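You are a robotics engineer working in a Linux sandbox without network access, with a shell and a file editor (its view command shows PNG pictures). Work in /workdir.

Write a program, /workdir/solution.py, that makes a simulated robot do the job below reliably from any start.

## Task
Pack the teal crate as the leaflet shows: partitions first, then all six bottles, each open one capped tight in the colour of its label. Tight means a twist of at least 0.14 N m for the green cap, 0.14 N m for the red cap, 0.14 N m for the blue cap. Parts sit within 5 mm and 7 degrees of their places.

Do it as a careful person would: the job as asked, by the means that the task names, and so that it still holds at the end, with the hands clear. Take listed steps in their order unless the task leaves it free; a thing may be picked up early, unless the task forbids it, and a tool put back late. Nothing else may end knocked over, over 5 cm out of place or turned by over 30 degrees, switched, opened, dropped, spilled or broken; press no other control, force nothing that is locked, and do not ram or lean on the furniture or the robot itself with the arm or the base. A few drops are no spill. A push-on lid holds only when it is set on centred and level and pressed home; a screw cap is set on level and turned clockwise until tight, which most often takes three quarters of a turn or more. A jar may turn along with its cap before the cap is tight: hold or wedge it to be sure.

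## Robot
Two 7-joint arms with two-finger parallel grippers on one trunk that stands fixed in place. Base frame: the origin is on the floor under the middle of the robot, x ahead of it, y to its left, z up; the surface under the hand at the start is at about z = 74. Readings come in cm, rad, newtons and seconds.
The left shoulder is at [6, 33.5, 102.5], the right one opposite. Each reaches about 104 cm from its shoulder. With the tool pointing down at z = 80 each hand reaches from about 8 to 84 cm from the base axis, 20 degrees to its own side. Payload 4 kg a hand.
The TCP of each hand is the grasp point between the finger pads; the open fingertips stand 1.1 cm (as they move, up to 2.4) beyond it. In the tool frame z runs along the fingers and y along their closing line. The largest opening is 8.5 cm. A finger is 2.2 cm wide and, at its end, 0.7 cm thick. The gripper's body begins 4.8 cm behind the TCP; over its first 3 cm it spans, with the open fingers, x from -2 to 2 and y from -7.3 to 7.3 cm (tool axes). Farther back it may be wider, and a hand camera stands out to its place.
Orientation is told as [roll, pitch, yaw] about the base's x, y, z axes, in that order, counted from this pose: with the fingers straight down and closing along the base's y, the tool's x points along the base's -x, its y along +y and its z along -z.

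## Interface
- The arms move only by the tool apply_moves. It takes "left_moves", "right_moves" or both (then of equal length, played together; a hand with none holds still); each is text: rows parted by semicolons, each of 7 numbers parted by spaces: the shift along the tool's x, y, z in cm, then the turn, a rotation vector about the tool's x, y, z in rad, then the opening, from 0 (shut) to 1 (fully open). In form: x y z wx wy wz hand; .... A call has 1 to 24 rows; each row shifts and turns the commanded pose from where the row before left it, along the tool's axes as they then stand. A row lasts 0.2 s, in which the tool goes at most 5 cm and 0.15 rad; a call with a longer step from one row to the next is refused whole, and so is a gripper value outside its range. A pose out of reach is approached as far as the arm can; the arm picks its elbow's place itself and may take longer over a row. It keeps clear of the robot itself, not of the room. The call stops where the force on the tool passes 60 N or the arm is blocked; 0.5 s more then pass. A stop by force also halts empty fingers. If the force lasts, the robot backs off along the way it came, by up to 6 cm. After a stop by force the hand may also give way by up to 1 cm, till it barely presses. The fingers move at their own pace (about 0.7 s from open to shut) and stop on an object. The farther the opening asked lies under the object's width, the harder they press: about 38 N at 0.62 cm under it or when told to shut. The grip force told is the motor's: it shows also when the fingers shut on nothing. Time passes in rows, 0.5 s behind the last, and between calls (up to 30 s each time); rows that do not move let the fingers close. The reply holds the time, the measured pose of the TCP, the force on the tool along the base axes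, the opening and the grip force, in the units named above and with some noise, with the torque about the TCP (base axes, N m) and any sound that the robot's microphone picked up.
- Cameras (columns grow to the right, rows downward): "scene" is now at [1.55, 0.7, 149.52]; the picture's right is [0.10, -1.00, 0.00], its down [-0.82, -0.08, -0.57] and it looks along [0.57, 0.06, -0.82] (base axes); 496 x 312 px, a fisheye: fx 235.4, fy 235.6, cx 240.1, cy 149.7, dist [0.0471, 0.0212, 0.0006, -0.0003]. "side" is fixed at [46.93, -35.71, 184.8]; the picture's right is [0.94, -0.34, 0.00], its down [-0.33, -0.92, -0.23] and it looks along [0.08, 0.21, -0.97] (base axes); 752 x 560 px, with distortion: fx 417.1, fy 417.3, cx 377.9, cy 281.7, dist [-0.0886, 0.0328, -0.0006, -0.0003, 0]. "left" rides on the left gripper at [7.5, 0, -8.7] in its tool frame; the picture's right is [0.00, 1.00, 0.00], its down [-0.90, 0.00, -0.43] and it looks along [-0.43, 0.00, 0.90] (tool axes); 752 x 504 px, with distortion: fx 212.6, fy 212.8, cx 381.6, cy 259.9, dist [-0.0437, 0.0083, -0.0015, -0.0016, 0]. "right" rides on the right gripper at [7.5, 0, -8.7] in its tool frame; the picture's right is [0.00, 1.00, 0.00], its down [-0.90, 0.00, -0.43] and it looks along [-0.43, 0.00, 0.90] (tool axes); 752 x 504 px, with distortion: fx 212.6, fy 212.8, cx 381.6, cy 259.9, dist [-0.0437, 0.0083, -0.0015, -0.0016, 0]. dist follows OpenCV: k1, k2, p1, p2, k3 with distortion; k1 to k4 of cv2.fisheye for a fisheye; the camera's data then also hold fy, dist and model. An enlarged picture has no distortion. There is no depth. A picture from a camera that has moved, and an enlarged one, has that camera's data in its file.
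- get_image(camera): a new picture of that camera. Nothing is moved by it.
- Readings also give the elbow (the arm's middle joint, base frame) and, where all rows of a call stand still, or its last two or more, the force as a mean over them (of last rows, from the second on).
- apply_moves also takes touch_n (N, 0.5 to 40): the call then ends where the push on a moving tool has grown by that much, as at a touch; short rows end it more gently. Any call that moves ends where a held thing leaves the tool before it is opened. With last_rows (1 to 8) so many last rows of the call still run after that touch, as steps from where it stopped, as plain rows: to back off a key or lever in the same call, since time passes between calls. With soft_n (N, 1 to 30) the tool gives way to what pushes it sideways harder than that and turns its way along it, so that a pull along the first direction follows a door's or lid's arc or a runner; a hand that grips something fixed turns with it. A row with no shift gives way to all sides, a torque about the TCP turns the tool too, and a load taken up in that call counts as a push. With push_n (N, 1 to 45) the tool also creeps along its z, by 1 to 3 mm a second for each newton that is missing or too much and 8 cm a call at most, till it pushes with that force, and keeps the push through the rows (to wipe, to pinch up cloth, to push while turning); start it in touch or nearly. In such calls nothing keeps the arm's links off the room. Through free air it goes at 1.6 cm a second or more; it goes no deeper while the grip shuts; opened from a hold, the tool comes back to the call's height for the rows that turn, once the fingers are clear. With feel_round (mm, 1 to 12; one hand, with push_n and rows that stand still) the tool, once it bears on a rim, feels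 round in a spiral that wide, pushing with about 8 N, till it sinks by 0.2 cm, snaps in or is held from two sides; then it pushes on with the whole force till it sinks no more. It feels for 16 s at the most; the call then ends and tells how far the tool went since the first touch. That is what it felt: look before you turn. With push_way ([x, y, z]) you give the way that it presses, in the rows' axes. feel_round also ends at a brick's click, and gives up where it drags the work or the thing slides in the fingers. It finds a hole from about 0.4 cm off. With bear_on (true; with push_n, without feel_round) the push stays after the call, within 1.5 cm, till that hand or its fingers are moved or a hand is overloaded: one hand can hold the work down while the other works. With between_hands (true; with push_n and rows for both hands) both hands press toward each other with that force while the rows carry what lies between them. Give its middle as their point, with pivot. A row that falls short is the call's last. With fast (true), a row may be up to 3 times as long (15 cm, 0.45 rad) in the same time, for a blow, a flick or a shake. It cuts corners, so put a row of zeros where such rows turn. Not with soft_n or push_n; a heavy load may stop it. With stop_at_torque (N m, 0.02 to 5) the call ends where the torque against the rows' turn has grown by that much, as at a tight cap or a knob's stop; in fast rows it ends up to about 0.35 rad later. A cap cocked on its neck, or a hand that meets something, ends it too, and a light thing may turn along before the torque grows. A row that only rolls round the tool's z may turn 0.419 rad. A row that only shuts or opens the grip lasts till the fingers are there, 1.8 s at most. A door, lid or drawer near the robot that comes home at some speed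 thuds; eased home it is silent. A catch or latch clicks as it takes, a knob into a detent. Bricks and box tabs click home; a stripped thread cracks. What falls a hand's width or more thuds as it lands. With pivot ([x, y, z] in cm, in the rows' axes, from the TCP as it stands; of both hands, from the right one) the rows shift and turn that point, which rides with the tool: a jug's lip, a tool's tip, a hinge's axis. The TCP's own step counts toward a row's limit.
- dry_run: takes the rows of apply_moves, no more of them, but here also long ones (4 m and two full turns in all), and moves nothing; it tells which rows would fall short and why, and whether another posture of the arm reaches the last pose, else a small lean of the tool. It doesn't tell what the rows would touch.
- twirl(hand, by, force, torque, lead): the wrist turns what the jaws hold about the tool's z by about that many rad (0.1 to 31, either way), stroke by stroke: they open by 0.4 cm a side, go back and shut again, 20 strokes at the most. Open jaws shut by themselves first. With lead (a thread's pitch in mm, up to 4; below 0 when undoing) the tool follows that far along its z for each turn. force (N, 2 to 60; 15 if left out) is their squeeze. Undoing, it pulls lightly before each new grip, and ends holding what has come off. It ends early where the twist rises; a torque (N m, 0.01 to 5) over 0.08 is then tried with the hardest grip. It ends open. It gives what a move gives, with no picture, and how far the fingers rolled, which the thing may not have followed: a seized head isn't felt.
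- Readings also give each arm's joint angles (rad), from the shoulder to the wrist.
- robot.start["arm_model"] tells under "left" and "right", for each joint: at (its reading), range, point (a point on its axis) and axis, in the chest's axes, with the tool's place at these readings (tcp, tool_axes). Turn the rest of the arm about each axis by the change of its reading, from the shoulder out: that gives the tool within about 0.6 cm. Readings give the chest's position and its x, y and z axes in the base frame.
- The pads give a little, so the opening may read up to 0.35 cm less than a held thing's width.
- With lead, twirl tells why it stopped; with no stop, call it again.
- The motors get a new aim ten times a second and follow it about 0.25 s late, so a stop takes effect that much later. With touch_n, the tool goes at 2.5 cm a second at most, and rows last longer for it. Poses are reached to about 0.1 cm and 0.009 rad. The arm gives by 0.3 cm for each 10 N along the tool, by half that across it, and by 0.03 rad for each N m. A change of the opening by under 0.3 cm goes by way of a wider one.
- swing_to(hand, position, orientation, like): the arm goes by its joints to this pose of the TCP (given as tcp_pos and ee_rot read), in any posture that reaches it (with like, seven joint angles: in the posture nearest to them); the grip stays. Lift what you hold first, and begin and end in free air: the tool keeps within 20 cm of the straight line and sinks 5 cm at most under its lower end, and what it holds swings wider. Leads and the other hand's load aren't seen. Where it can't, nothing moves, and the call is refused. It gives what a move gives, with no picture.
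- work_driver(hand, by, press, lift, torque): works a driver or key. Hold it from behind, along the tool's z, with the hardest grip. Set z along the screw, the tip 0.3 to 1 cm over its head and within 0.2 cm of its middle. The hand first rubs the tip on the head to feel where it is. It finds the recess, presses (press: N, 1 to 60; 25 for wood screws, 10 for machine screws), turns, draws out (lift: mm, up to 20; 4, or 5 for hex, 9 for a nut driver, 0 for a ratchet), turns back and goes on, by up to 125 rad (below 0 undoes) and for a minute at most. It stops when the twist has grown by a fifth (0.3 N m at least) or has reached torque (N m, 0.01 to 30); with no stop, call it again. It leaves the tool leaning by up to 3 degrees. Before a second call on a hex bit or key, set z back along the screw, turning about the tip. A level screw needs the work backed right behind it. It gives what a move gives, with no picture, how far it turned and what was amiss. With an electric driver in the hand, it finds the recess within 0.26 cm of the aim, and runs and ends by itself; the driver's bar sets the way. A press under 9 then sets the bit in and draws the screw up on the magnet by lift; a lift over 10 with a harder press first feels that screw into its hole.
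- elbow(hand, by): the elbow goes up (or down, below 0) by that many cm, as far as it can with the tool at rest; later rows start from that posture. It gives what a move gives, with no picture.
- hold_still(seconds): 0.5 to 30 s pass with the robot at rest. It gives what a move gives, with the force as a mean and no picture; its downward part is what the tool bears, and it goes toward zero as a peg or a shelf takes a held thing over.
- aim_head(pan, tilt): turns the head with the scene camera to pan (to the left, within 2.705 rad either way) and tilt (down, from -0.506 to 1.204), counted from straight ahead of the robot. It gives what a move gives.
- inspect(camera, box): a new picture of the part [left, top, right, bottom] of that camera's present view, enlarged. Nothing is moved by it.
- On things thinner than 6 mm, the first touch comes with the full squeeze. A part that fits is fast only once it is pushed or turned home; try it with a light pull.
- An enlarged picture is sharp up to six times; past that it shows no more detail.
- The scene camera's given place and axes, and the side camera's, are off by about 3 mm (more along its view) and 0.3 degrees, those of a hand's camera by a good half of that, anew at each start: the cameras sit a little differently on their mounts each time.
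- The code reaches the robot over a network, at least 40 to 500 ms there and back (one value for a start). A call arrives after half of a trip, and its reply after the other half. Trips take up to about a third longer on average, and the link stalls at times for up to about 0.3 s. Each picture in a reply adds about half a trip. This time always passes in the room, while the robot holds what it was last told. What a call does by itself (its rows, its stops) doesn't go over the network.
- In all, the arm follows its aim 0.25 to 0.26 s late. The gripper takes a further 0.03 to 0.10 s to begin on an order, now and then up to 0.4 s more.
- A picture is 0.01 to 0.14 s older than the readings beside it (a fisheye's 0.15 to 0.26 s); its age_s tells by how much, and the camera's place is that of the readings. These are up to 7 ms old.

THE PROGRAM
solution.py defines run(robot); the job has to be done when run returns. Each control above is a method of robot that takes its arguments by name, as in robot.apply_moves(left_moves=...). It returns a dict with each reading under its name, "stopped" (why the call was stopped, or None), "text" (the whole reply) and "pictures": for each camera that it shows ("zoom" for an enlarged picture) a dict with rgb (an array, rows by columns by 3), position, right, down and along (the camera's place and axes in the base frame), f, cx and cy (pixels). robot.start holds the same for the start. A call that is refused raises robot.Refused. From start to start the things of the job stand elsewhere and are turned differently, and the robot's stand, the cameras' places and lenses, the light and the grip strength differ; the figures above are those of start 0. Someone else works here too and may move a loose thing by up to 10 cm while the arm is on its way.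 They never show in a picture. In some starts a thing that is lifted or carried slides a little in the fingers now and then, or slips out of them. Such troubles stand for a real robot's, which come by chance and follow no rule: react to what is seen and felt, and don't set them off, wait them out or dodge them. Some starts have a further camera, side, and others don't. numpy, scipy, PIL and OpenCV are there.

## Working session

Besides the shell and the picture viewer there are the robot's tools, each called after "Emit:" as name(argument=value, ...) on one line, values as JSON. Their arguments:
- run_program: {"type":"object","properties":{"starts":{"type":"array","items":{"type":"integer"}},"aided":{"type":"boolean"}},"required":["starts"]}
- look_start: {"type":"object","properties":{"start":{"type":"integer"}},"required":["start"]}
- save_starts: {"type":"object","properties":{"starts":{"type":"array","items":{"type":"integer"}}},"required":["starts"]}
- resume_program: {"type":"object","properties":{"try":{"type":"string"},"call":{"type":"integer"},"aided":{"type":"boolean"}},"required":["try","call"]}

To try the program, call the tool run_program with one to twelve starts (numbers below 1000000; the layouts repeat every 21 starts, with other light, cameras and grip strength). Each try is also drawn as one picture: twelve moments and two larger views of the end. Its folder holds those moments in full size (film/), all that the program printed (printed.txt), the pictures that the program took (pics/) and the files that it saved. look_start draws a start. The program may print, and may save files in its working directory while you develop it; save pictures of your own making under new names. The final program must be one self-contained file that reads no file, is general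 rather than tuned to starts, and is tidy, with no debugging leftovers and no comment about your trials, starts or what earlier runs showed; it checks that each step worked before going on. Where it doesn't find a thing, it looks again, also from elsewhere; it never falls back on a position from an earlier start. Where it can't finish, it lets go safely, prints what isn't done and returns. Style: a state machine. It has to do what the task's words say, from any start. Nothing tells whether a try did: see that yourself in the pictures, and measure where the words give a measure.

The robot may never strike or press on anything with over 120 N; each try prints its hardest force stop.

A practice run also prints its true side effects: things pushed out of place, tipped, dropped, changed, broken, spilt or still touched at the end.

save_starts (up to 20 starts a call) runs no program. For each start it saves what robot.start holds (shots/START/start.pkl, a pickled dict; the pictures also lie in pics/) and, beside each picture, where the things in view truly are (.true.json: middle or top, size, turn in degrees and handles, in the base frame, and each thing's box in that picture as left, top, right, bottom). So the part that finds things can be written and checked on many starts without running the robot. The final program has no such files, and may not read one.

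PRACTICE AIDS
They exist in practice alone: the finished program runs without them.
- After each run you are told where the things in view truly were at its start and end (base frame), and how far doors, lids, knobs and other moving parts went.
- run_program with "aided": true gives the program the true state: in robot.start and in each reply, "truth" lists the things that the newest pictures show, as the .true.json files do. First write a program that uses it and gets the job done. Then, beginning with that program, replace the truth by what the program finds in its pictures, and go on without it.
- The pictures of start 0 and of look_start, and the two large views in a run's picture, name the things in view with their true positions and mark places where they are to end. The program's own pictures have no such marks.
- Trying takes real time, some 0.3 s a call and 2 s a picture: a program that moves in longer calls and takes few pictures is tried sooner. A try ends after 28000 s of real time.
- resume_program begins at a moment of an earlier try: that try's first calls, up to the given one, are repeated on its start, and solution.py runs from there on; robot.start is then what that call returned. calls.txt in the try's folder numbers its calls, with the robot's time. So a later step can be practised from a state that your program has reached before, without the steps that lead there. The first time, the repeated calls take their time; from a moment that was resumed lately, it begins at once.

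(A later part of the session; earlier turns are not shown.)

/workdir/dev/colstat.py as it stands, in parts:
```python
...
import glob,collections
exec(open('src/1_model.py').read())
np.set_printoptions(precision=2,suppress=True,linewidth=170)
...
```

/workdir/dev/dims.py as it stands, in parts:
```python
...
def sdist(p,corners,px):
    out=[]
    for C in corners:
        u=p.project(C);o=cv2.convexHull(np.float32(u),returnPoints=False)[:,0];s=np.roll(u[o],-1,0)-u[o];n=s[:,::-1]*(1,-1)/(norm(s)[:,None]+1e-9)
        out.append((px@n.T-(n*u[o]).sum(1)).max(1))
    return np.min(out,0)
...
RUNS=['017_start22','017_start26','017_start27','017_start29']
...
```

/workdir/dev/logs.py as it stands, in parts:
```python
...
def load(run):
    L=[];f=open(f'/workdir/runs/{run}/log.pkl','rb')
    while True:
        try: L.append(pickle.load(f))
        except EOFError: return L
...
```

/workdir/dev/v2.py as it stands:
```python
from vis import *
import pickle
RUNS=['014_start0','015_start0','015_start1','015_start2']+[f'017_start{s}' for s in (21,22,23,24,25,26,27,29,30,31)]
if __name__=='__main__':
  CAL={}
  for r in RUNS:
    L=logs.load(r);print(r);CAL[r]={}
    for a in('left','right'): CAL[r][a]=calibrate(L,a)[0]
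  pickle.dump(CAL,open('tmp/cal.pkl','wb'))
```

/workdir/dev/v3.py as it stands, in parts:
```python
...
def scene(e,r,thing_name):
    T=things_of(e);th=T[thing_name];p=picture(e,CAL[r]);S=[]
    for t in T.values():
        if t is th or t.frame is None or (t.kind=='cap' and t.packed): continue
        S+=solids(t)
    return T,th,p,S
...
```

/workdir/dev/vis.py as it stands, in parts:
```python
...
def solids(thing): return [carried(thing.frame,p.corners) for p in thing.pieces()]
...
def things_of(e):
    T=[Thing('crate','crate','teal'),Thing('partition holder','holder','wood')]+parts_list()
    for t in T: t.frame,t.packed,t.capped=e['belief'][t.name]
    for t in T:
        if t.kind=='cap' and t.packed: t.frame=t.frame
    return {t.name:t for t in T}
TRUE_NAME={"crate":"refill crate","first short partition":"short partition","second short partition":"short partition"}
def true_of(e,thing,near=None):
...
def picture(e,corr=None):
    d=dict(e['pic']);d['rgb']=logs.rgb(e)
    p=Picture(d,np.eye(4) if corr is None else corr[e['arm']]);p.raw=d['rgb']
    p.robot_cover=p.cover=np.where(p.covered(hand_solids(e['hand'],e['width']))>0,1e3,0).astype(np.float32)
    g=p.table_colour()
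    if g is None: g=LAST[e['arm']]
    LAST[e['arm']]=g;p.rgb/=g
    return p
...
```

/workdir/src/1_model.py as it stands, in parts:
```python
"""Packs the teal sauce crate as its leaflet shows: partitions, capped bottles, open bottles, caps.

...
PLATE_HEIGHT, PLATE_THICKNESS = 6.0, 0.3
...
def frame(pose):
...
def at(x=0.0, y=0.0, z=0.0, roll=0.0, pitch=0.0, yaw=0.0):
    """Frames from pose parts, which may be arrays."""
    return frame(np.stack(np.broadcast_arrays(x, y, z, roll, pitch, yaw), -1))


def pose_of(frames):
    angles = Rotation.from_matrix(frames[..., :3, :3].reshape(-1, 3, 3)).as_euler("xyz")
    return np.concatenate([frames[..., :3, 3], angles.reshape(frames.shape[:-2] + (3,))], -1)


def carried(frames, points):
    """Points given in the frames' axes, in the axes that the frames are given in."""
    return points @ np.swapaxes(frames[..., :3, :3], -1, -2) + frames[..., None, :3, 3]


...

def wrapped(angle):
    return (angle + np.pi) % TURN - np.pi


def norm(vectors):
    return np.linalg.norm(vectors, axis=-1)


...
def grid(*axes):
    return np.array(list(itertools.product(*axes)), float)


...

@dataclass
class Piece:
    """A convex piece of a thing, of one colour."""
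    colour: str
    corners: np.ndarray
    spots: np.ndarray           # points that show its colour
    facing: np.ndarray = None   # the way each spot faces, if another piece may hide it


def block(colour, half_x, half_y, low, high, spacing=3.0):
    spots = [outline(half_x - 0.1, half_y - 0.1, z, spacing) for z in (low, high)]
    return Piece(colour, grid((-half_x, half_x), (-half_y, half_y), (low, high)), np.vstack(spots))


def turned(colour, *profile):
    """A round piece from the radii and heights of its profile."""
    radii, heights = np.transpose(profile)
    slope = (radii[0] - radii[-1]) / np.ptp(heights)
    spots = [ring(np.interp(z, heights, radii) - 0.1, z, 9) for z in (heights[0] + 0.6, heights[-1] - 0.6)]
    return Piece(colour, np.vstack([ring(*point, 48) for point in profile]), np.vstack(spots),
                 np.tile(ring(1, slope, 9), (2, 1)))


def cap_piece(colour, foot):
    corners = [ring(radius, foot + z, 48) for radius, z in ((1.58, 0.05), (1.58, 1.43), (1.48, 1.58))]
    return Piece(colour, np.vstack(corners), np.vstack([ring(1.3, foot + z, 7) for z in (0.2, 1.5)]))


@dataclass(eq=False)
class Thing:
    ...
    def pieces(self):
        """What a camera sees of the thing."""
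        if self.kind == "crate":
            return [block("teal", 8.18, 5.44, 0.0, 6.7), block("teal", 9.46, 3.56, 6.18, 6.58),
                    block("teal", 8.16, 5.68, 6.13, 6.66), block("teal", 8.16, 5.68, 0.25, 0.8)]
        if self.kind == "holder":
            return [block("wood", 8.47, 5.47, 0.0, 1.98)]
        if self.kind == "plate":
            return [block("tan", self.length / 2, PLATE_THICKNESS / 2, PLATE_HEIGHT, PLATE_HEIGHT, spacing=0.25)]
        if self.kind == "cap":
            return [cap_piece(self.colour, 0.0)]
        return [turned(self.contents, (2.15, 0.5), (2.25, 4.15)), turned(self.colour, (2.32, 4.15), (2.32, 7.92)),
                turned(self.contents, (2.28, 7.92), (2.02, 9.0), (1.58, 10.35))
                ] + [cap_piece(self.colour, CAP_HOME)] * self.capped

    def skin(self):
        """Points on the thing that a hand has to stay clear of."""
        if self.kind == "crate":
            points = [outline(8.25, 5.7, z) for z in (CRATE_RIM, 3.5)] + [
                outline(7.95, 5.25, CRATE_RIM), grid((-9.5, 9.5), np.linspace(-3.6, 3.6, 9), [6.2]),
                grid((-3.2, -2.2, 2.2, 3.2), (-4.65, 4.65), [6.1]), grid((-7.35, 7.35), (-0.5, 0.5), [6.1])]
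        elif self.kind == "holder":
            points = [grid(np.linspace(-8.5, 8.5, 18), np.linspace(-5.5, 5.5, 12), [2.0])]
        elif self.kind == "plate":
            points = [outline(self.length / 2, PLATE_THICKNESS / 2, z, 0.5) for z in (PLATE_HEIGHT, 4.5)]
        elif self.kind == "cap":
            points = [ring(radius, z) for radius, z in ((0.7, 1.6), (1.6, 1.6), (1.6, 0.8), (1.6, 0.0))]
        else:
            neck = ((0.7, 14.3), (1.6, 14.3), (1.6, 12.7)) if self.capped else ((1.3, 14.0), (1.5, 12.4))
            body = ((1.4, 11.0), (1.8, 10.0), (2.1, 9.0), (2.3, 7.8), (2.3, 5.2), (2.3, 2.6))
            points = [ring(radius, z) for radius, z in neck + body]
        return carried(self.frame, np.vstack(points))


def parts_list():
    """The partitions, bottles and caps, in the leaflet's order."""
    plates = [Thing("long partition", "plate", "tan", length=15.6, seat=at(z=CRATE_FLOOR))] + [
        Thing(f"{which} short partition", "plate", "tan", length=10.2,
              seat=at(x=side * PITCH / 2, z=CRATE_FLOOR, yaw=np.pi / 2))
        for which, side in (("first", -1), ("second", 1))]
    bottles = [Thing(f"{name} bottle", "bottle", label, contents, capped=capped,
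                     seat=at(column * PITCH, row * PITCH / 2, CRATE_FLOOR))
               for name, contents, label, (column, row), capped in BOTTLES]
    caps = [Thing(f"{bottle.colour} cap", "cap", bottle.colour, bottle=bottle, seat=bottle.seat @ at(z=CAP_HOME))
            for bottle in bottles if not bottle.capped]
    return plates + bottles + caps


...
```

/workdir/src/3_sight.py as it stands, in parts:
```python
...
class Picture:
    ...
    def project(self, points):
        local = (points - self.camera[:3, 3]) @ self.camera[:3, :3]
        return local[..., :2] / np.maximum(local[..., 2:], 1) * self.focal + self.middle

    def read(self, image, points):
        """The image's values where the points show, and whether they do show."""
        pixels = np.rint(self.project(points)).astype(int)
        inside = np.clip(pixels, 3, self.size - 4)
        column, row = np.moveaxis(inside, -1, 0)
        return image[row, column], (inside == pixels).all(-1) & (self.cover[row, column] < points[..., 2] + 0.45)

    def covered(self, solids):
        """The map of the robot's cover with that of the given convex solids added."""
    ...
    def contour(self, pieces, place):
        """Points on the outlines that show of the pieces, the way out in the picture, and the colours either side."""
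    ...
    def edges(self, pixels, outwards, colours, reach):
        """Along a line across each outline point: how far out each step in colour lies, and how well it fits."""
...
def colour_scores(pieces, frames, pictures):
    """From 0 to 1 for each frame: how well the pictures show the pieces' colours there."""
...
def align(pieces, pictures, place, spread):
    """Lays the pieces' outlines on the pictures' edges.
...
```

View /workdir/tmp/a.png

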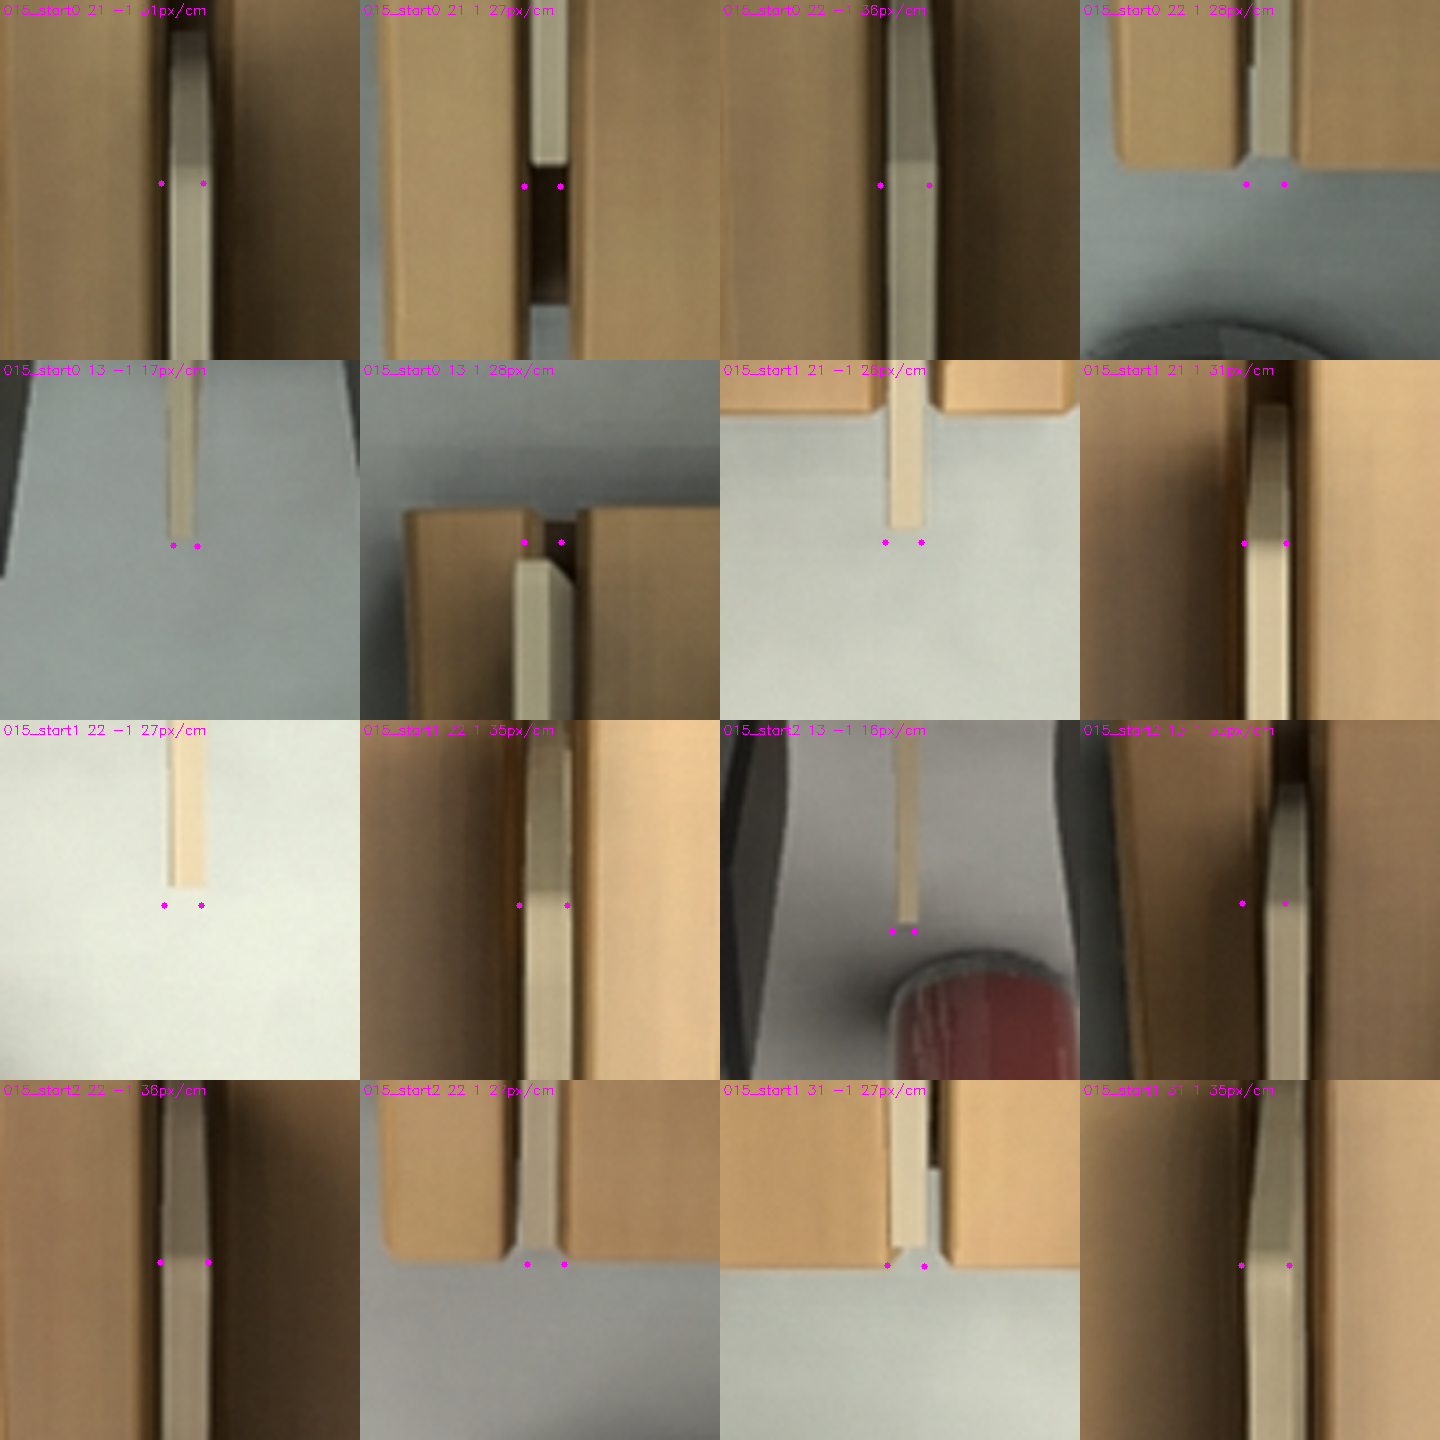

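```bash
cd /workdir && cat > dev/dims2.py <<'EOF'
from v3 import *
from dims import sdist,least_squares
D=[];X=[];keys={}
for r in RUNS[1:]:
    L=logs.load(r)
    for i,e in enumerate(L):
        if e['tag']=='locate' and 'partition' in e['name']: names=[e['name']]
        elif e['tag']=='close' and 'holder' in e['name']: names=['long partition','first short partition','second short partition']
        else: continue
        for n in names:
            T,th,p,S=scene(e,r,n);F=true_of(e,th);p.cover=p.covered(S)
            F1=F@at(z=-0.1)
            f=align(th.pieces(),[p],lambda c,p:F1@frame(c),[.1,.1,0,0,0,.005]);G=F1@frame(f.change)
            P,o,c=p.contour(th.pieces(),G)
            if not len(P): continue
            u=p.project(carried(G,P));off,st=p.edges(u,o,c,7);k=st.argmax(1);j=np.arange(len(k));ok=(st[j,k]>.25)&((abs(abs(P[:,0])-th.length/2)<1e-3)|(j%4==0))
            key=(r,n,e['arm'])
            if key not in keys: keys[key]=len(X);X.append((F,th.length))
            D.append((keys[key],p,(u+o*off[j,k][:,None])[ok]))
def res(x):
    out=[]
    for k,p,px in D:
        F,l=X[k];q=x[4+3*k:7+3*k];h=x[0] if l>12 else x[1]
        out.append(sdist(p,[carried(F@at(q[0],q[1],yaw=q[2]),grid((-h,h),(-x[3],x[3]),[x[2]]))],px))
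    out.append((x[4:].reshape(-1,3)/[.1,.1,.01]).ravel())
    return np.concatenate(out)
from scipy.sparse import lil_matrix
x0=np.r_[7.8,5.1,5.9,.15,np.zeros(3*len(X))];n=len(res(x0));Sp=lil_matrix((n,len(x0)));a=0
for k,p,px in D: Sp[a:a+len(px),:4]=1;Sp[a:a+len(px),4+3*k:7+3*k]=1;a+=len(px)
for j in range(3*len(X)): Sp[a+j,4+j]=1
s=least_squares(res,x0,loss='soft_l1',f_scale=.5,x_scale='jac',jac_sparsity=Sp,max_nfev=40)
np.set_printoptions(precision=3);print(s.x[:4],s.x[4:].reshape(-1,3).std(0),np.percentile(abs(s.fun),[50,90,97]))
EOF
python dev/dims2.py
```

```text
[7.78  5.083 5.829 0.156] [0.063 0.074 0.004] [0.265 1.236 4.849]
```

```bash
cd /workdir && python - <<'EOF'
s=open('src/1_model.py').read()
s=s.replace('''[block("tan", self.length / 2, PLATE_THICKNESS / 2, PLATE_HEIGHT, PLATE_HEIGHT, spacing=0.25)]''','''[block("tan", self.length / 2 - 0.02, PLATE_THICKNESS / 2, 5.84, 5.84, spacing=0.4)]''')
s=s.replace('''def wrapped(angle):''','''def nudged(frames, changes, pivots=None):
    """The frames after changes that are given in the pivots' axes, or else in level axes at the frames."""
    if pivots is None:
        pivots = at(*np.moveaxis(frames[..., :3, 3], -1, 0), yaw=np.arctan2(-frames[..., 0, 1], frames[..., 1, 1]))
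    return pivots @ frame(changes) @ np.linalg.inv(pivots) @ frames


def wrapped(angle):''')
s=s.replace('''    def skin(self):''','''    def solids(self):
        return [carried(self.frame, piece.corners) for piece in self.pieces()]

    def skin(self):''')
open('src/1_model.py','w').write(s)
s=open('src/3_sight.py').read()
s+='''

@dataclass
class Sighting:
    frame: np.ndarray
    colour: float               # from 0 to 1: how well the colours fit
    fit: Fit

    @property
    def score(self):
        return self.colour * self.fit.quality


def sight(pieces, pictures, frames, spread, pivot=None):
    """Where the pieces fit the pictures best, within the given spread of one of the frames."""
    noise = np.random.default_rng(0).normal(size=(2, 300, 6)) * spread
    for changes in (noise[0], noise[1] / 2):
        best = frames[np.argsort(-colour_scores(pieces, frames, pictures))[:15]]
        frames = np.vstack([best, nudged(best[np.arange(len(changes)) % len(best)], changes, pivot)])
    scores, sightings = colour_scores(pieces, frames, pictures), []
    while len(sightings) < 3 and scores.max() > 0:
        start = frames[scores.argmax()]
        fit = align(pieces, pictures, lambda change, _: nudged(start, change, pivot), spread)
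        found = nudged(start, fit.change, pivot)
        sightings.append(Sighting(found, colour_scores(pieces, found[None], pictures)[0], fit))
        scores[norm(frames[:, :3, 3] - start[:3, 3]) < max(spread)] = 0
    return max(sightings, key=lambda sighting: sighting.score)
'''
open('src/3_sight.py','w').write(s)
EOF
cat > dev/v8.py <<'EOF'
from v3 import *
def places(th,step,yaws):
    g=grid(np.arange(38,96,step),np.arange(-66,58,step),yaws);return at(g[:,0],g[:,1],74,yaw=g[:,2])
R=collections.defaultdict(list)
for r in RUNS[1:]:
    L=logs.load(r);E=[e for e in L if e['tag']=='survey'];P=[picture(e) for e in E];e=L[8];T=things_of(e);S=[];out=[]
    for th in [T['crate'],T['partition holder']]+[t for t in T.values() if t.kind in('bottle','cap')]:
        t=time.time();F=th.frame;box=th.kind in('crate','holder')
        for p in P: p.cover=p.covered(S)
        H=places(th,2.5,np.arange(0,np.pi,np.pi/10)) if box else places(th,1.2,[0]);sp=np.array([.7,.7,0,0,0,.07]) if box else np.array([.4,.4,0,0,0,0])
        a=sight(th.pieces(),P,H,sp);dt=time.time()-t
        b=sight(th.pieces(),P,H[norm(H[:,:2,3]-F[:2,3])>(12 if box else 4)],sp)
        err=norm(a.frame[:2,3]-F[:2,3]);R[th.name].append([err,a.colour,a.fit.quality,a.score,b.colour,b.fit.quality,b.score,dt])
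        if err>.5: print(r,th.name,pose_of(a.frame),pose_of(F),R[th.name][-1])
        S+=th.solids()
for k,v in R.items():
    v=np.array(v);print(k.ljust(22),'err',v[:,0].max().round(2),'true min',v[:,1:4].min(0),'med',np.median(v[:,1:4],0),'false max',v[:,4:7].max(0),'ratio',(v[:,3]/v[:,6]).min().round(1),'t',v[:,7].mean().round(2))
EOF
time python dev/v8.py
```

```text
015_start0 soy sauce bottle [50.86 55.53 74.    0.    0.    0.  ] [73.   2.9 74.   0.   0.   0. ] [np.float64(57.099640363699706), np.float64(0.5697833521734211), np.float64(0.10626010622577113), np.float64(0.06054523952762369), np.float64(0.5697833521734211), np.float64(0.10626010622577113), np.float64(0.06054523952762369), 0.6415741443634033]
015_start1 soy sauce bottle [ 50.63 -57.77  74.     0.     0.     0.  ] [ 54.6 -25.4  74.    0.    0.    0. ] [np.float64(32.6082856693078), np.float64(0.6127910433264477), np.float64(0.06433647888868187), np.float64(0.03942481802214534), np.float64(0.6127910433264477), np.float64(0.06433647888868187), np.float64(0.03942481802214534), 0.50543212890625]
017_start21 soy sauce bottle [51.04 55.22 74.    0.    0.    0.  ] [73.   2.9 74.   0.   0.   0. ] [np.float64(56.74023373757749), np.float64(0.5319840911432029), np.float64(0.11620172092595653), np.float64(0.06181746689607109), np.float64(0.5319840911432029), np.float64(0.11620172092595653), np.float64(0.06181746689607109), 0.5935139656066895]
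017_start22 partition holder [65.92 28.19 74.    0.    0.    1.78] [65.3  28.2  74.    0.    0.   -1.36] [np.float64(0.6188979726218923), np.float64(0.6249404213131281), np.float64(0.46643414193125265), np.float64(0.2914935491733444), np.float64(0.3947211647103404), np.float64(0.07978225395868706), np.float64(0.031491744205789124), 0.6313371658325195]
017_start22 soy sauce bottle [ 45.54 -57.5   74.     0.     0.     0.  ] [ 54.6 -25.4  74.    0.    0.    0. ] [np.float64(33.35818645716055), np.float64(0.6039531328156199), np.float64(0.10676000983020571), np.float64(0.06447804239637912), np.float64(0.6039531328156199), np.float64(0.10676000983020571), np.float64(0.06447804239637912), 0.619633674621582]
017_start24 soy sauce bottle [ 39.08 -58.81  74.     0.     0.     0.  ] [ 51.  -14.4  74.    0.    0.    0. ] [np.float64(45.97930488413079), np.float64(0.5453032003512716), np.float64(0.12895480961875616), np.float64(0.07031947038579667), np.float64(0.5453032003512716), np.float64(0.12895480961875616), np.float64(0.07031947038579667), 0.5944232940673828]
017_start24 green cap [ 54.18 -55.17  74.     0.     0.     0.  ] [ 54.1 -54.6  74.    0.    0.    0. ] [np.float64(0.5780082461501864), np.float64(0.8810581807635031), np.float64(0.6346606995476289), np.float64(0.5591730013455262), np.float64(0.24605629419078845), np.float64(0.19165395722349463), np.float64(0.04715766248141298), 0.19498991966247559]
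017_start24 blue cap [ 76.42 -57.47  74.     0.     0.     0.  ] [ 76.2 -56.9  74.    0.    0.    0. ] [np.float64(0.6120793489178258), np.float64(0.9485648771466113), np.float64(0.8884999528931394), np.float64(0.8427998486608508), np.float64(0.15384615384615385), np.float64(0.12853830155157236), np.float64(0.01977512331562652), 0.16543102264404297]
017_start25 partition holder [75.09 27.7  74.    0.    0.    0.16] [71.8 30.1 74.   0.   0.  -1.4] [np.float64(4.074895900098639), np.float64(0.39214174021658), np.float64(0.3816566385451694), np.float64(0.14966349840431298), np.float64(0.22531726732483773), np.float64(0.10315746612017955), np.float64(0.023243158370353387), 0.6186835765838623]
017_start25 vinegar bottle [ 85.52 -27.23  74.     0.     0.     0.  ] [ 52.9 -45.7  74.    0.    0.    0. ] [np.float64(37.48721873301494), np.float64(0.4009926211602539), np.float64(0.12191522717858198), np.float64(0.048887106505687415), np.float64(0.4009926211602539), np.float64(0.12191522717858198), np.float64(0.048887106505687415), 0.5796856880187988]
017_start25 soy sauce bottle [ 58.83 -62.64  74.     0.     0.     0.  ] [ 52.8 -37.9  74.    0.    0.    0. ] [np.float64(25.462596217355177), np.float64(0.5986699568611548), np.float64(0.0888187272748398), np.float64(0.05317310362609101), np.float64(0.5986699568611548), np.float64(0.0888187272748398), np.float64(0.05317310362609101), 0.6141691207885742]
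017_start26 chilli sauce bottle [ 59.84 -57.93  74.     0.     0.     0.  ] [46.8  45.2  74.05  0.    0.    0.  ] [np.float64(103.94870941309475), np.float64(0.4715094111023415), np.float64(0.10548307498123664), np.float64(0.049736262565667023), np.float64(0.4715094111023415), np.float64(0.10548307498123664), np.float64(0.049736262565667023), 0.6206333637237549]
017_start26 soy sauce bottle [ 61.71 -57.97  74.     0.     0.     0.  ] [ 64.  -32.9  74.    0.    0.    0. ] [np.float64(25.173989069945964), np.float64(0.6233168862518041), np.float64(0.0770488620626439), np.float64(0.04802585679013196), np.float64(0.6233168862518041), np.float64(0.0770488620626439), np.float64(0.04802585679013196), 0.5126776695251465]
017_start27 soy sauce bottle [50.78 55.34 74.    0.    0.    0.  ] [ 64.9 -23.4  74.    0.    0.    0. ] [np.float64(79.99250152580422), np.float64(0.5520584199183837), np.float64(0.11107681529481384), np.float64(0.06132089114122108), np.float64(0.5520584199183837), np.float64(0.11107681529481384), np.float64(0.06132089114122108), 0.721625566482544]
017_start29 partition holder [78.94 33.47 74.    0.    0.    2.62] [75.   32.6  74.    0.    0.   -2.11] [np.float64(4.03870939965088), np.float64(0.4062345613553686), np.float64(0.29910835829659815), np.float64(0.12150815273034299), np.float64(0.25484096351229113), np.float64(0.10622816499803868), np.float64(0.027071287920242815), 0.5362684726715088]
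017_start29 ketchup bottle [62.83 17.36 74.    0.    0.    0.  ] [62.9  17.9  74.05  0.    0.    0.  ] [np.float64(0.5395687402930854), np.float64(0.7070071173164184), np.float64(0.33275098170753115), np.float64(0.23525731236124986), np.float64(0.4877379426707614), np.float64(0.02932966339793086), np.float64(0.014305189684932731), 0.7950460910797119]
017_start29 fish sauce bottle [49.46 11.48 74.    0.    0.    0.  ] [49.5  12.   74.05  0.    0.    0.  ] [np.float64(0.5185863690287856), np.float64(0.5990649114992203), np.float64(0.35859129359310404), np.float64(0.21481946156074377), np.float64(0.2633157893054105), np.float64(0.08707568631462678), np.float64(0.022928403071246283), 0.9279427528381348]
017_start29 soy sauce bottle [ 58.22 -58.01  74.     0.     0.     0.  ] [ 57.5 -19.5  74.    0.    0.    0. ] [np.float64(38.51289638305085), np.float64(0.5904874943170709), np.float64(0.09884218735452449), np.float64(0.05836507554379164), np.float64(0.5904874943170709), np.float64(0.09884218735452449), np.float64(0.05836507554379164), 0.5899381637573242]
017_start30 partition holder [67.21 16.42 74.    0.    0.    2.8 ] [65.5  20.4  74.    0.    0.   -1.92] [np.float64(4.335235740982189), np.float64(0.4967754055808551), np.float64(0.4363164620664866), np.float64(0.21675128740468266), np.float64(0.31513857919175575), np.float64(0.17618307551700982), np.float64(0.05552208409606428), 0.5437498092651367]
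017_start31 chilli sauce bottle [ 48.87 -56.61  74.     0.     0.     0.  ] [48.9  36.6  74.05  0.    0.    0.  ] [np.float64(93.20936550134722), np.float64(0.4468026139103413), np.float64(0.054533578832851225), np.float64(0.024365745568403586), np.float64(0.4468026139103413), np.float64(0.054533578832851225), np.float64(0.024365745568403586), 0.7403514385223389]
017_start31 soy sauce bottle [ 49.11 -59.52  74.     0.     0.     0.  ] [48.6 -1.3 74.   0.   0.   0. ] [np.float64(58.22363344782361), np.float64(0.6079007626601873), np.float64(0.0579605778641502), np.float64(0.03523427948784208), np.float64(0.6079007626601873), np.float64(0.0579605778641502), np.float64(0.03523427948784208), 0.6077115535736084]
crate                  err 0.38 true min [0.78 0.62 0.48] med [0.82 0.71 0.58] false max [0.58 0.26 0.14] ratio 4.6 t 1.69
partition holder       err 4.34 true min [0.39 0.3  0.12] med [0.52 0.5  0.29] false max [0.52 0.18 0.08] ratio 3.5 t 0.6
ketchup bottle         err 0.54 true min [0.55 0.3  0.16] med [0.74 0.43 0.31] false max [0.55 0.1  0.05] ratio 3.1 t 0.82
fish sauce bottle      err 0.52 true min [0.59 0.36 0.21] med [0.71 0.51 0.34] false max [0.33 0.29 0.07] ratio 4.8 t 0.84
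chilli sauce bottle    err 103.95 true min [0.45 0.05 0.02] med [0.61 0.47 0.27] false max [0.47 0.14 0.06] ratio 1.0 t 0.82
vinegar bottle         err 37.49 true min [0.4  0.12 0.05] med [0.67 0.45 0.29] false max [0.46 0.19 0.08] ratio 1.0 t 0.72
soy sauce bottle       err 79.99 true min [0.53 0.06 0.04] med [0.6  0.11 0.06] false max [0.62 0.13 0.07] ratio 1.0 t 0.6
cooking oil bottle     err 0.45 true min [0.58 0.46 0.28] med [0.64 0.58 0.38] false max [0.32 0.34 0.05] ratio 5.7 t 0.74
green cap              err 0.58 true min [0.84 0.55 0.46] med [0.9  0.7  0.63] false max [0.28 0.19 0.05] ratio 11.9 t 0.19
red cap                err 0.5 true min [0.84 0.58 0.5 ] med [0.91 0.77 0.7 ] false max [0.24 0.21 0.05] ratio 13.2 t 0.18
blue cap               err 0.61 true min [0.89 0.6  0.54] med [0.94 0.77 0.74] false max [0.24 0.25 0.05] ratio 13.4 t 0.18/workdir/dev/v8.py:17: RuntimeWarning: divide by zero encountered in divide
  v=np.array(v);print(k.ljust(22),'err',v[:,0].max().round(2),'true min',v[:,1:4].min(0),'med',np.median(v[:,1:4],0),'false max',v[:,4:7].max(0),'ratio',(v[:,3]/v[:,6]).min().round(1),'t',v[:,7].mean().round(2))

real	2m46.566s
user	3m25.698s
sys	0m0.959s
```

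```bash
cd /workdir && ls && ls src dev runs && wc -l src/*.py dev/*.py && cat src/1_model.py
```

```text
dev
pics
runs
shots
solution.py
src
src_aided_v1
start0
tmp
truth.py
dev:
aided_eyes.py
base0.py
collect.py
colstat.py
dims.py
dims2.py
kin_test.py
logs.py
mont.py
rect.py
t2.py
t3.py
t_kin.py
t_plan.py
v1.py
v2.py
v3.py
v4.py
v5.py
v6.py
v7.py
v8.py
vis.py

runs:
002_start0
003_start3
004_start0
005_start0
006_start0
007_start7
008_start7
009_start7
010_start7
011_start7
012_start7
013_start7
014_start0
015_start0
015_start1
015_start2
017_start21
017_start22
017_start23
017_start24
017_start25
017_start26
017_start27
017_start28
017_start29
017_start30
017_start31

src:
1_model.py
2_arm.py
3_sight.py
4_plan.py
5_job.py
   258 src/1_model.py
   193 src/2_arm.py
   234 src/3_sight.py
   205 src/4_plan.py
   380 src/5_job.py
    71 dev/aided_eyes.py
    77 dev/base0.py
    44 dev/collect.py
    59 dev/colstat.py
    34 dev/dims.py
    32 dev/dims2.py
    33 dev/kin_test.py
    15 dev/logs.py
    12 dev/mont.py
    15 dev/rect.py
    27 dev/t2.py
    14 dev/t3.py
     9 dev/t_kin.py
    39 dev/t_plan.py
     6 dev/v1.py
     9 dev/v2.py
    39 dev/v3.py
    27 dev/v4.py
    16 dev/v5.py
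    12 dev/v6.py
    10 dev/v7.py
    17 dev/v8.py
    44 dev/vis.py
  1931 total
"""Packs the teal sauce crate as its leaflet shows: partitions, capped bottles, open bottles, caps.

Lengths are in cm, angles in rad. A pose is (x, y, z, roll, pitch, yaw) in the base frame; a frame is its
4 x 4 matrix. A thing's frame lies in the middle of its foot. A hand's frame lies in its TCP, with x pointing
away from its camera, y along the closing line and z up towards the wrist.
"""
import itertools
from dataclasses import dataclass, field

import cv2
import numpy as np
from scipy import ndimage
from scipy.spatial.transform import Rotation

TABLE = 74.0
CLEAR = TABLE + 16.2            # whatever is above this passes over every bottle, also those in the crate
CRATE_FLOOR, CRATE_RIM = 0.5, 6.8
PITCH = 5.4                     # from one cell of the crate to the next
PLATE_HEIGHT, PLATE_THICKNESS = 6.0, 0.3
GROOVE_FLOOR, GROOVES = 0.6, (-3.8, 0.0, 3.8)
CAP_RADIUS, CAP_HEIGHT = 1.6, 1.6
CAP_LOOSE, CAP_HOME = 13.0, 12.7        # height of a cap's foot on its bottle, set on and screwed down
FULL_OPENING = 8.5
TURN = 2 * np.pi

# Name, colour of the contents, colour of label and cap, cell (column, row), whether it comes capped.
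BOTTLES = (
    ("ketchup", "dark red", "white", (-1, 1), True),
    ("fish sauce", "brown", "yellow", (0, 1), True),
    ("chilli sauce", "orange", "black", (1, 1), True),
    ("vinegar", "cream", "green", (-1, -1), False),
    ("soy sauce", "black", "red", (0, -1), False),
    ("cooking oil", "gold", "blue", (1, -1), False),
)


# ---------------------------------------------------------------------------------------------- geometry

def frame(pose):
    pose = np.asarray(pose, float)
    flat = pose.reshape(-1, 6)
    result = np.tile(np.eye(4), (len(flat), 1, 1))
    result[:, :3, :3] = Rotation.from_euler("xyz", flat[:, 3:]).as_matrix()
    result[:, :3, 3] = flat[:, :3]
    return result.reshape(pose.shape[:-1] + (4, 4))


def at(x=0.0, y=0.0, z=0.0, roll=0.0, pitch=0.0, yaw=0.0):
    """Frames from pose parts, which may be arrays."""
    return frame(np.stack(np.broadcast_arrays(x, y, z, roll, pitch, yaw), -1))


def pose_of(frames):
    angles = Rotation.from_matrix(frames[..., :3, :3].reshape(-1, 3, 3)).as_euler("xyz")
    return np.concatenate([frames[..., :3, 3], angles.reshape(frames.shape[:-2] + (3,))], -1)


def carried(frames, points):
    """Points given in the frames' axes, in the axes that the frames are given in."""
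    return points @ np.swapaxes(frames[..., :3, :3], -1, -2) + frames[..., None, :3, 3]


def lifted(poses, rise):
    result = np.array(poses, float)
    result[..., 2] += rise
    return result


def nudged(frames, changes, pivots=None):
    """The frames after changes that are given in the pivots' axes, or else in level axes at the frames."""
    if pivots is None:
        pivots = at(*np.moveaxis(frames[..., :3, 3], -1, 0), yaw=np.arctan2(-frames[..., 0, 1], frames[..., 1, 1]))
    return pivots @ frame(changes) @ np.linalg.inv(pivots) @ frames


def wrapped(angle):
    return (angle + np.pi) % TURN - np.pi


def norm(vectors):
    return np.linalg.norm(vectors, axis=-1)


def ring(radius, z, count=12):
    angles = np.arange(count) * TURN / count
    return np.stack([radius * np.cos(angles), radius * np.sin(angles), np.full(count, z)], 1)


def grid(*axes):
    return np.array(list(itertools.product(*axes)), float)


def outline(half_x, half_y, z, spacing=0.7):
    xs, ys = (np.linspace(-half, half, int(2 * half / spacing) + 2) for half in (half_x, half_y))
    return np.vstack([grid(xs, (-half_y, half_y), [z]), grid((-half_x, half_x), ys, [z])])


def fingertips(opening):
    """How far the fingertips stand beyond the TCP; the fingers swing on an arc."""
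    return np.sqrt(5.75 ** 2 - (opening / 2 - 0.57) ** 2) - 3.3


def hand_boxes(opening):
    """The half of a hand with y > 0 as boxes, each with its span in x, y and z."""
    pad, tip = opening / 2, -fingertips(opening)
    return np.array([
        [(-1.1, 1.1), (pad, pad + 0.75), (tip, tip + 0.6)],
        [(-1.1, 1.1), (pad, pad + 1.3), (tip + 0.6, tip + 3.75)],
        [(-2.0, 2.0), (pad, min(pad + 3.5, 7.3)), (tip + 3.7, 4.8)],
        [(-2.2, 2.2), (0.0, 6.3 + pad / 4), (4.8, 7.8)],
        [(-4.4, 5.7), (0.0, 4.6), (7.8, 35.0)],
        [(-9.7, -3.7), (0.0, 2.2), (8.3, 11.7)],
        [(-7.5, 0.0), (0.0, 4.6), (15.0, 18.5)],
    ])


def hand_skin(opening, spacing=1.0):
    """Points along the edges of a hand's boxes."""
    points = []
    for box in hand_boxes(opening):
        for axis, (low, high) in enumerate(box):
            spans = list(box)
            spans[axis] = np.linspace(low, high, int((high - low) / spacing) + 2)
            points.append(grid(*spans))
    points = np.vstack(points)
    return np.vstack([points, points * (1, -1, 1)])


def clearance(poses, opening, obstacles):
    """The gap between a hand at each of the poses and the nearest obstacle point or the table."""
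    frames, boxes = frame(poses), hand_boxes(opening)
    corners = hand_skin(opening, spacing=100)
    gaps = carried(frames, corners)[..., 2].min(-1) - TABLE + 0.5
    for index, inverse in enumerate(np.linalg.inv(frames)):
        local = carried(inverse, obstacles)
        local = local[(norm(local[:, :2]) < 12) & (local[:, 2] > -4.5)]
        if len(local):
            local[:, 1] = abs(local[:, 1])
            outside = abs(local[:, None] - boxes.mean(2)) - np.ptp(boxes, axis=2) / 2
            gap = norm(np.maximum(outside, 0)) + np.minimum(outside.max(2), 0)
            gaps[index] = min(gaps[index], gap.min())
    return gaps


# ------------------------------------------------------------------------------------------------ things

@dataclass
class Piece:
    """A convex piece of a thing, of one colour."""
    colour: str
    corners: np.ndarray
    spots: np.ndarray           # points that show its colour
    facing: np.ndarray = None   # the way each spot faces, if another piece may hide it


def block(colour, half_x, half_y, low, high, spacing=3.0):
    spots = [outline(half_x - 0.1, half_y - 0.1, z, spacing) for z in (low, high)]
    return Piece(colour, grid((-half_x, half_x), (-half_y, half_y), (low, high)), np.vstack(spots))


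def turned(colour, *profile):
    """A round piece from the radii and heights of its profile."""
    radii, heights = np.transpose(profile)
    slope = (radii[0] - radii[-1]) / np.ptp(heights)
    spots = [ring(np.interp(z, heights, radii) - 0.1, z, 9) for z in (heights[0] + 0.6, heights[-1] - 0.6)]
    return Piece(colour, np.vstack([ring(*point, 48) for point in profile]), np.vstack(spots),
                 np.tile(ring(1, slope, 9), (2, 1)))


def cap_piece(colour, foot):
    corners = [ring(radius, foot + z, 48) for radius, z in ((1.58, 0.05), (1.58, 1.43), (1.48, 1.58))]
    return Piece(colour, np.vstack(corners), np.vstack([ring(1.3, foot + z, 7) for z in (0.2, 1.5)]))


@dataclass(eq=False)
class Thing:
    name: str
    kind: str                   # crate, holder, plate, bottle or cap
    colour: str                 # of a bottle: that of its label
    contents: str = ""
    length: float = 0.0
    capped: bool = False
    seat: np.ndarray = None     # its place in the crate's frame
    bottle: "Thing" = None      # the bottle that a cap belongs on
    frame: np.ndarray = None    # where it was last seen
    packed: bool = False
    tight: bool = False
    failures: list = field(default_factory=list)

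    @property
    def position(self):
        return self.frame[:3, 3]

    @property
    def height(self):
        return {"crate": CRATE_RIM, "holder": 2.0, "plate": PLATE_HEIGHT, "bottle": 14.3, "cap": CAP_HEIGHT}[self.kind]

    @property
    def width(self):
        """What the gripper reads when it holds the thing."""
        if self.kind == "plate":
            return PLATE_THICKNESS
        return 2.5 if self.kind == "bottle" and not self.capped else 3.15

    def pieces(self):
        """What a camera sees of the thing."""
        if self.kind == "crate":
            return [block("teal", 8.18, 5.44, 0.0, 6.7), block("teal", 9.46, 3.56, 6.18, 6.58),
                    block("teal", 8.16, 5.68, 6.13, 6.66), block("teal", 8.16, 5.68, 0.25, 0.8)]
        if self.kind == "holder":
            return [block("wood", 8.47, 5.47, 0.0, 1.98)]
        if self.kind == "plate":
            return [block("tan", self.length / 2 - 0.02, PLATE_THICKNESS / 2, 5.84, 5.84, spacing=0.4)]
        if self.kind == "cap":
            return [cap_piece(self.colour, 0.0)]
        return [turned(self.contents, (2.15, 0.5), (2.25, 4.15)), turned(self.colour, (2.32, 4.15), (2.32, 7.92)),
                turned(self.contents, (2.28, 7.92), (2.02, 9.0), (1.58, 10.35))
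                ] + [cap_piece(self.colour, CAP_HOME)] * self.capped

    def solids(self):
        return [carried(self.frame, piece.corners) for piece in self.pieces()]

    def skin(self):
        """Points on the thing that a hand has to stay clear of."""
        if self.kind == "crate":
            points = [outline(8.25, 5.7, z) for z in (CRATE_RIM, 3.5)] + [
                outline(7.95, 5.25, CRATE_RIM), grid((-9.5, 9.5), np.linspace(-3.6, 3.6, 9), [6.2]),
                grid((-3.2, -2.2, 2.2, 3.2), (-4.65, 4.65), [6.1]), grid((-7.35, 7.35), (-0.5, 0.5), [6.1])]
        elif self.kind == "holder":
            points = [grid(np.linspace(-8.5, 8.5, 18), np.linspace(-5.5, 5.5, 12), [2.0])]
        elif self.kind == "plate":
            points = [outline(self.length / 2, PLATE_THICKNESS / 2, z, 0.5) for z in (PLATE_HEIGHT, 4.5)]
        elif self.kind == "cap":
            points = [ring(radius, z) for radius, z in ((0.7, 1.6), (1.6, 1.6), (1.6, 0.8), (1.6, 0.0))]
        else:
            neck = ((0.7, 14.3), (1.6, 14.3), (1.6, 12.7)) if self.capped else ((1.3, 14.0), (1.5, 12.4))
            body = ((1.4, 11.0), (1.8, 10.0), (2.1, 9.0), (2.3, 7.8), (2.3, 5.2), (2.3, 2.6))
            points = [ring(radius, z) for radius, z in neck + body]
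        return carried(self.frame, np.vstack(points))


def parts_list():
    """The partitions, bottles and caps, in the leaflet's order."""
    plates = [Thing("long partition", "plate", "tan", length=15.6, seat=at(z=CRATE_FLOOR))] + [
        Thing(f"{which} short partition", "plate", "tan", length=10.2,
              seat=at(x=side * PITCH / 2, z=CRATE_FLOOR, yaw=np.pi / 2))
        for which, side in (("first", -1), ("second", 1))]
    bottles = [Thing(f"{name} bottle", "bottle", label, contents, capped=capped,
                     seat=at(column * PITCH, row * PITCH / 2, CRATE_FLOOR))
               for name, contents, label, (column, row), capped in BOTTLES]
    caps = [Thing(f"{bottle.colour} cap", "cap", bottle.colour, bottle=bottle, seat=bottle.seat @ at(z=CAP_HOME))
            for bottle in bottles if not bottle.capped]
    return plates + bottles + caps


class Trouble(Exception):
    """A step did not work out."""
```

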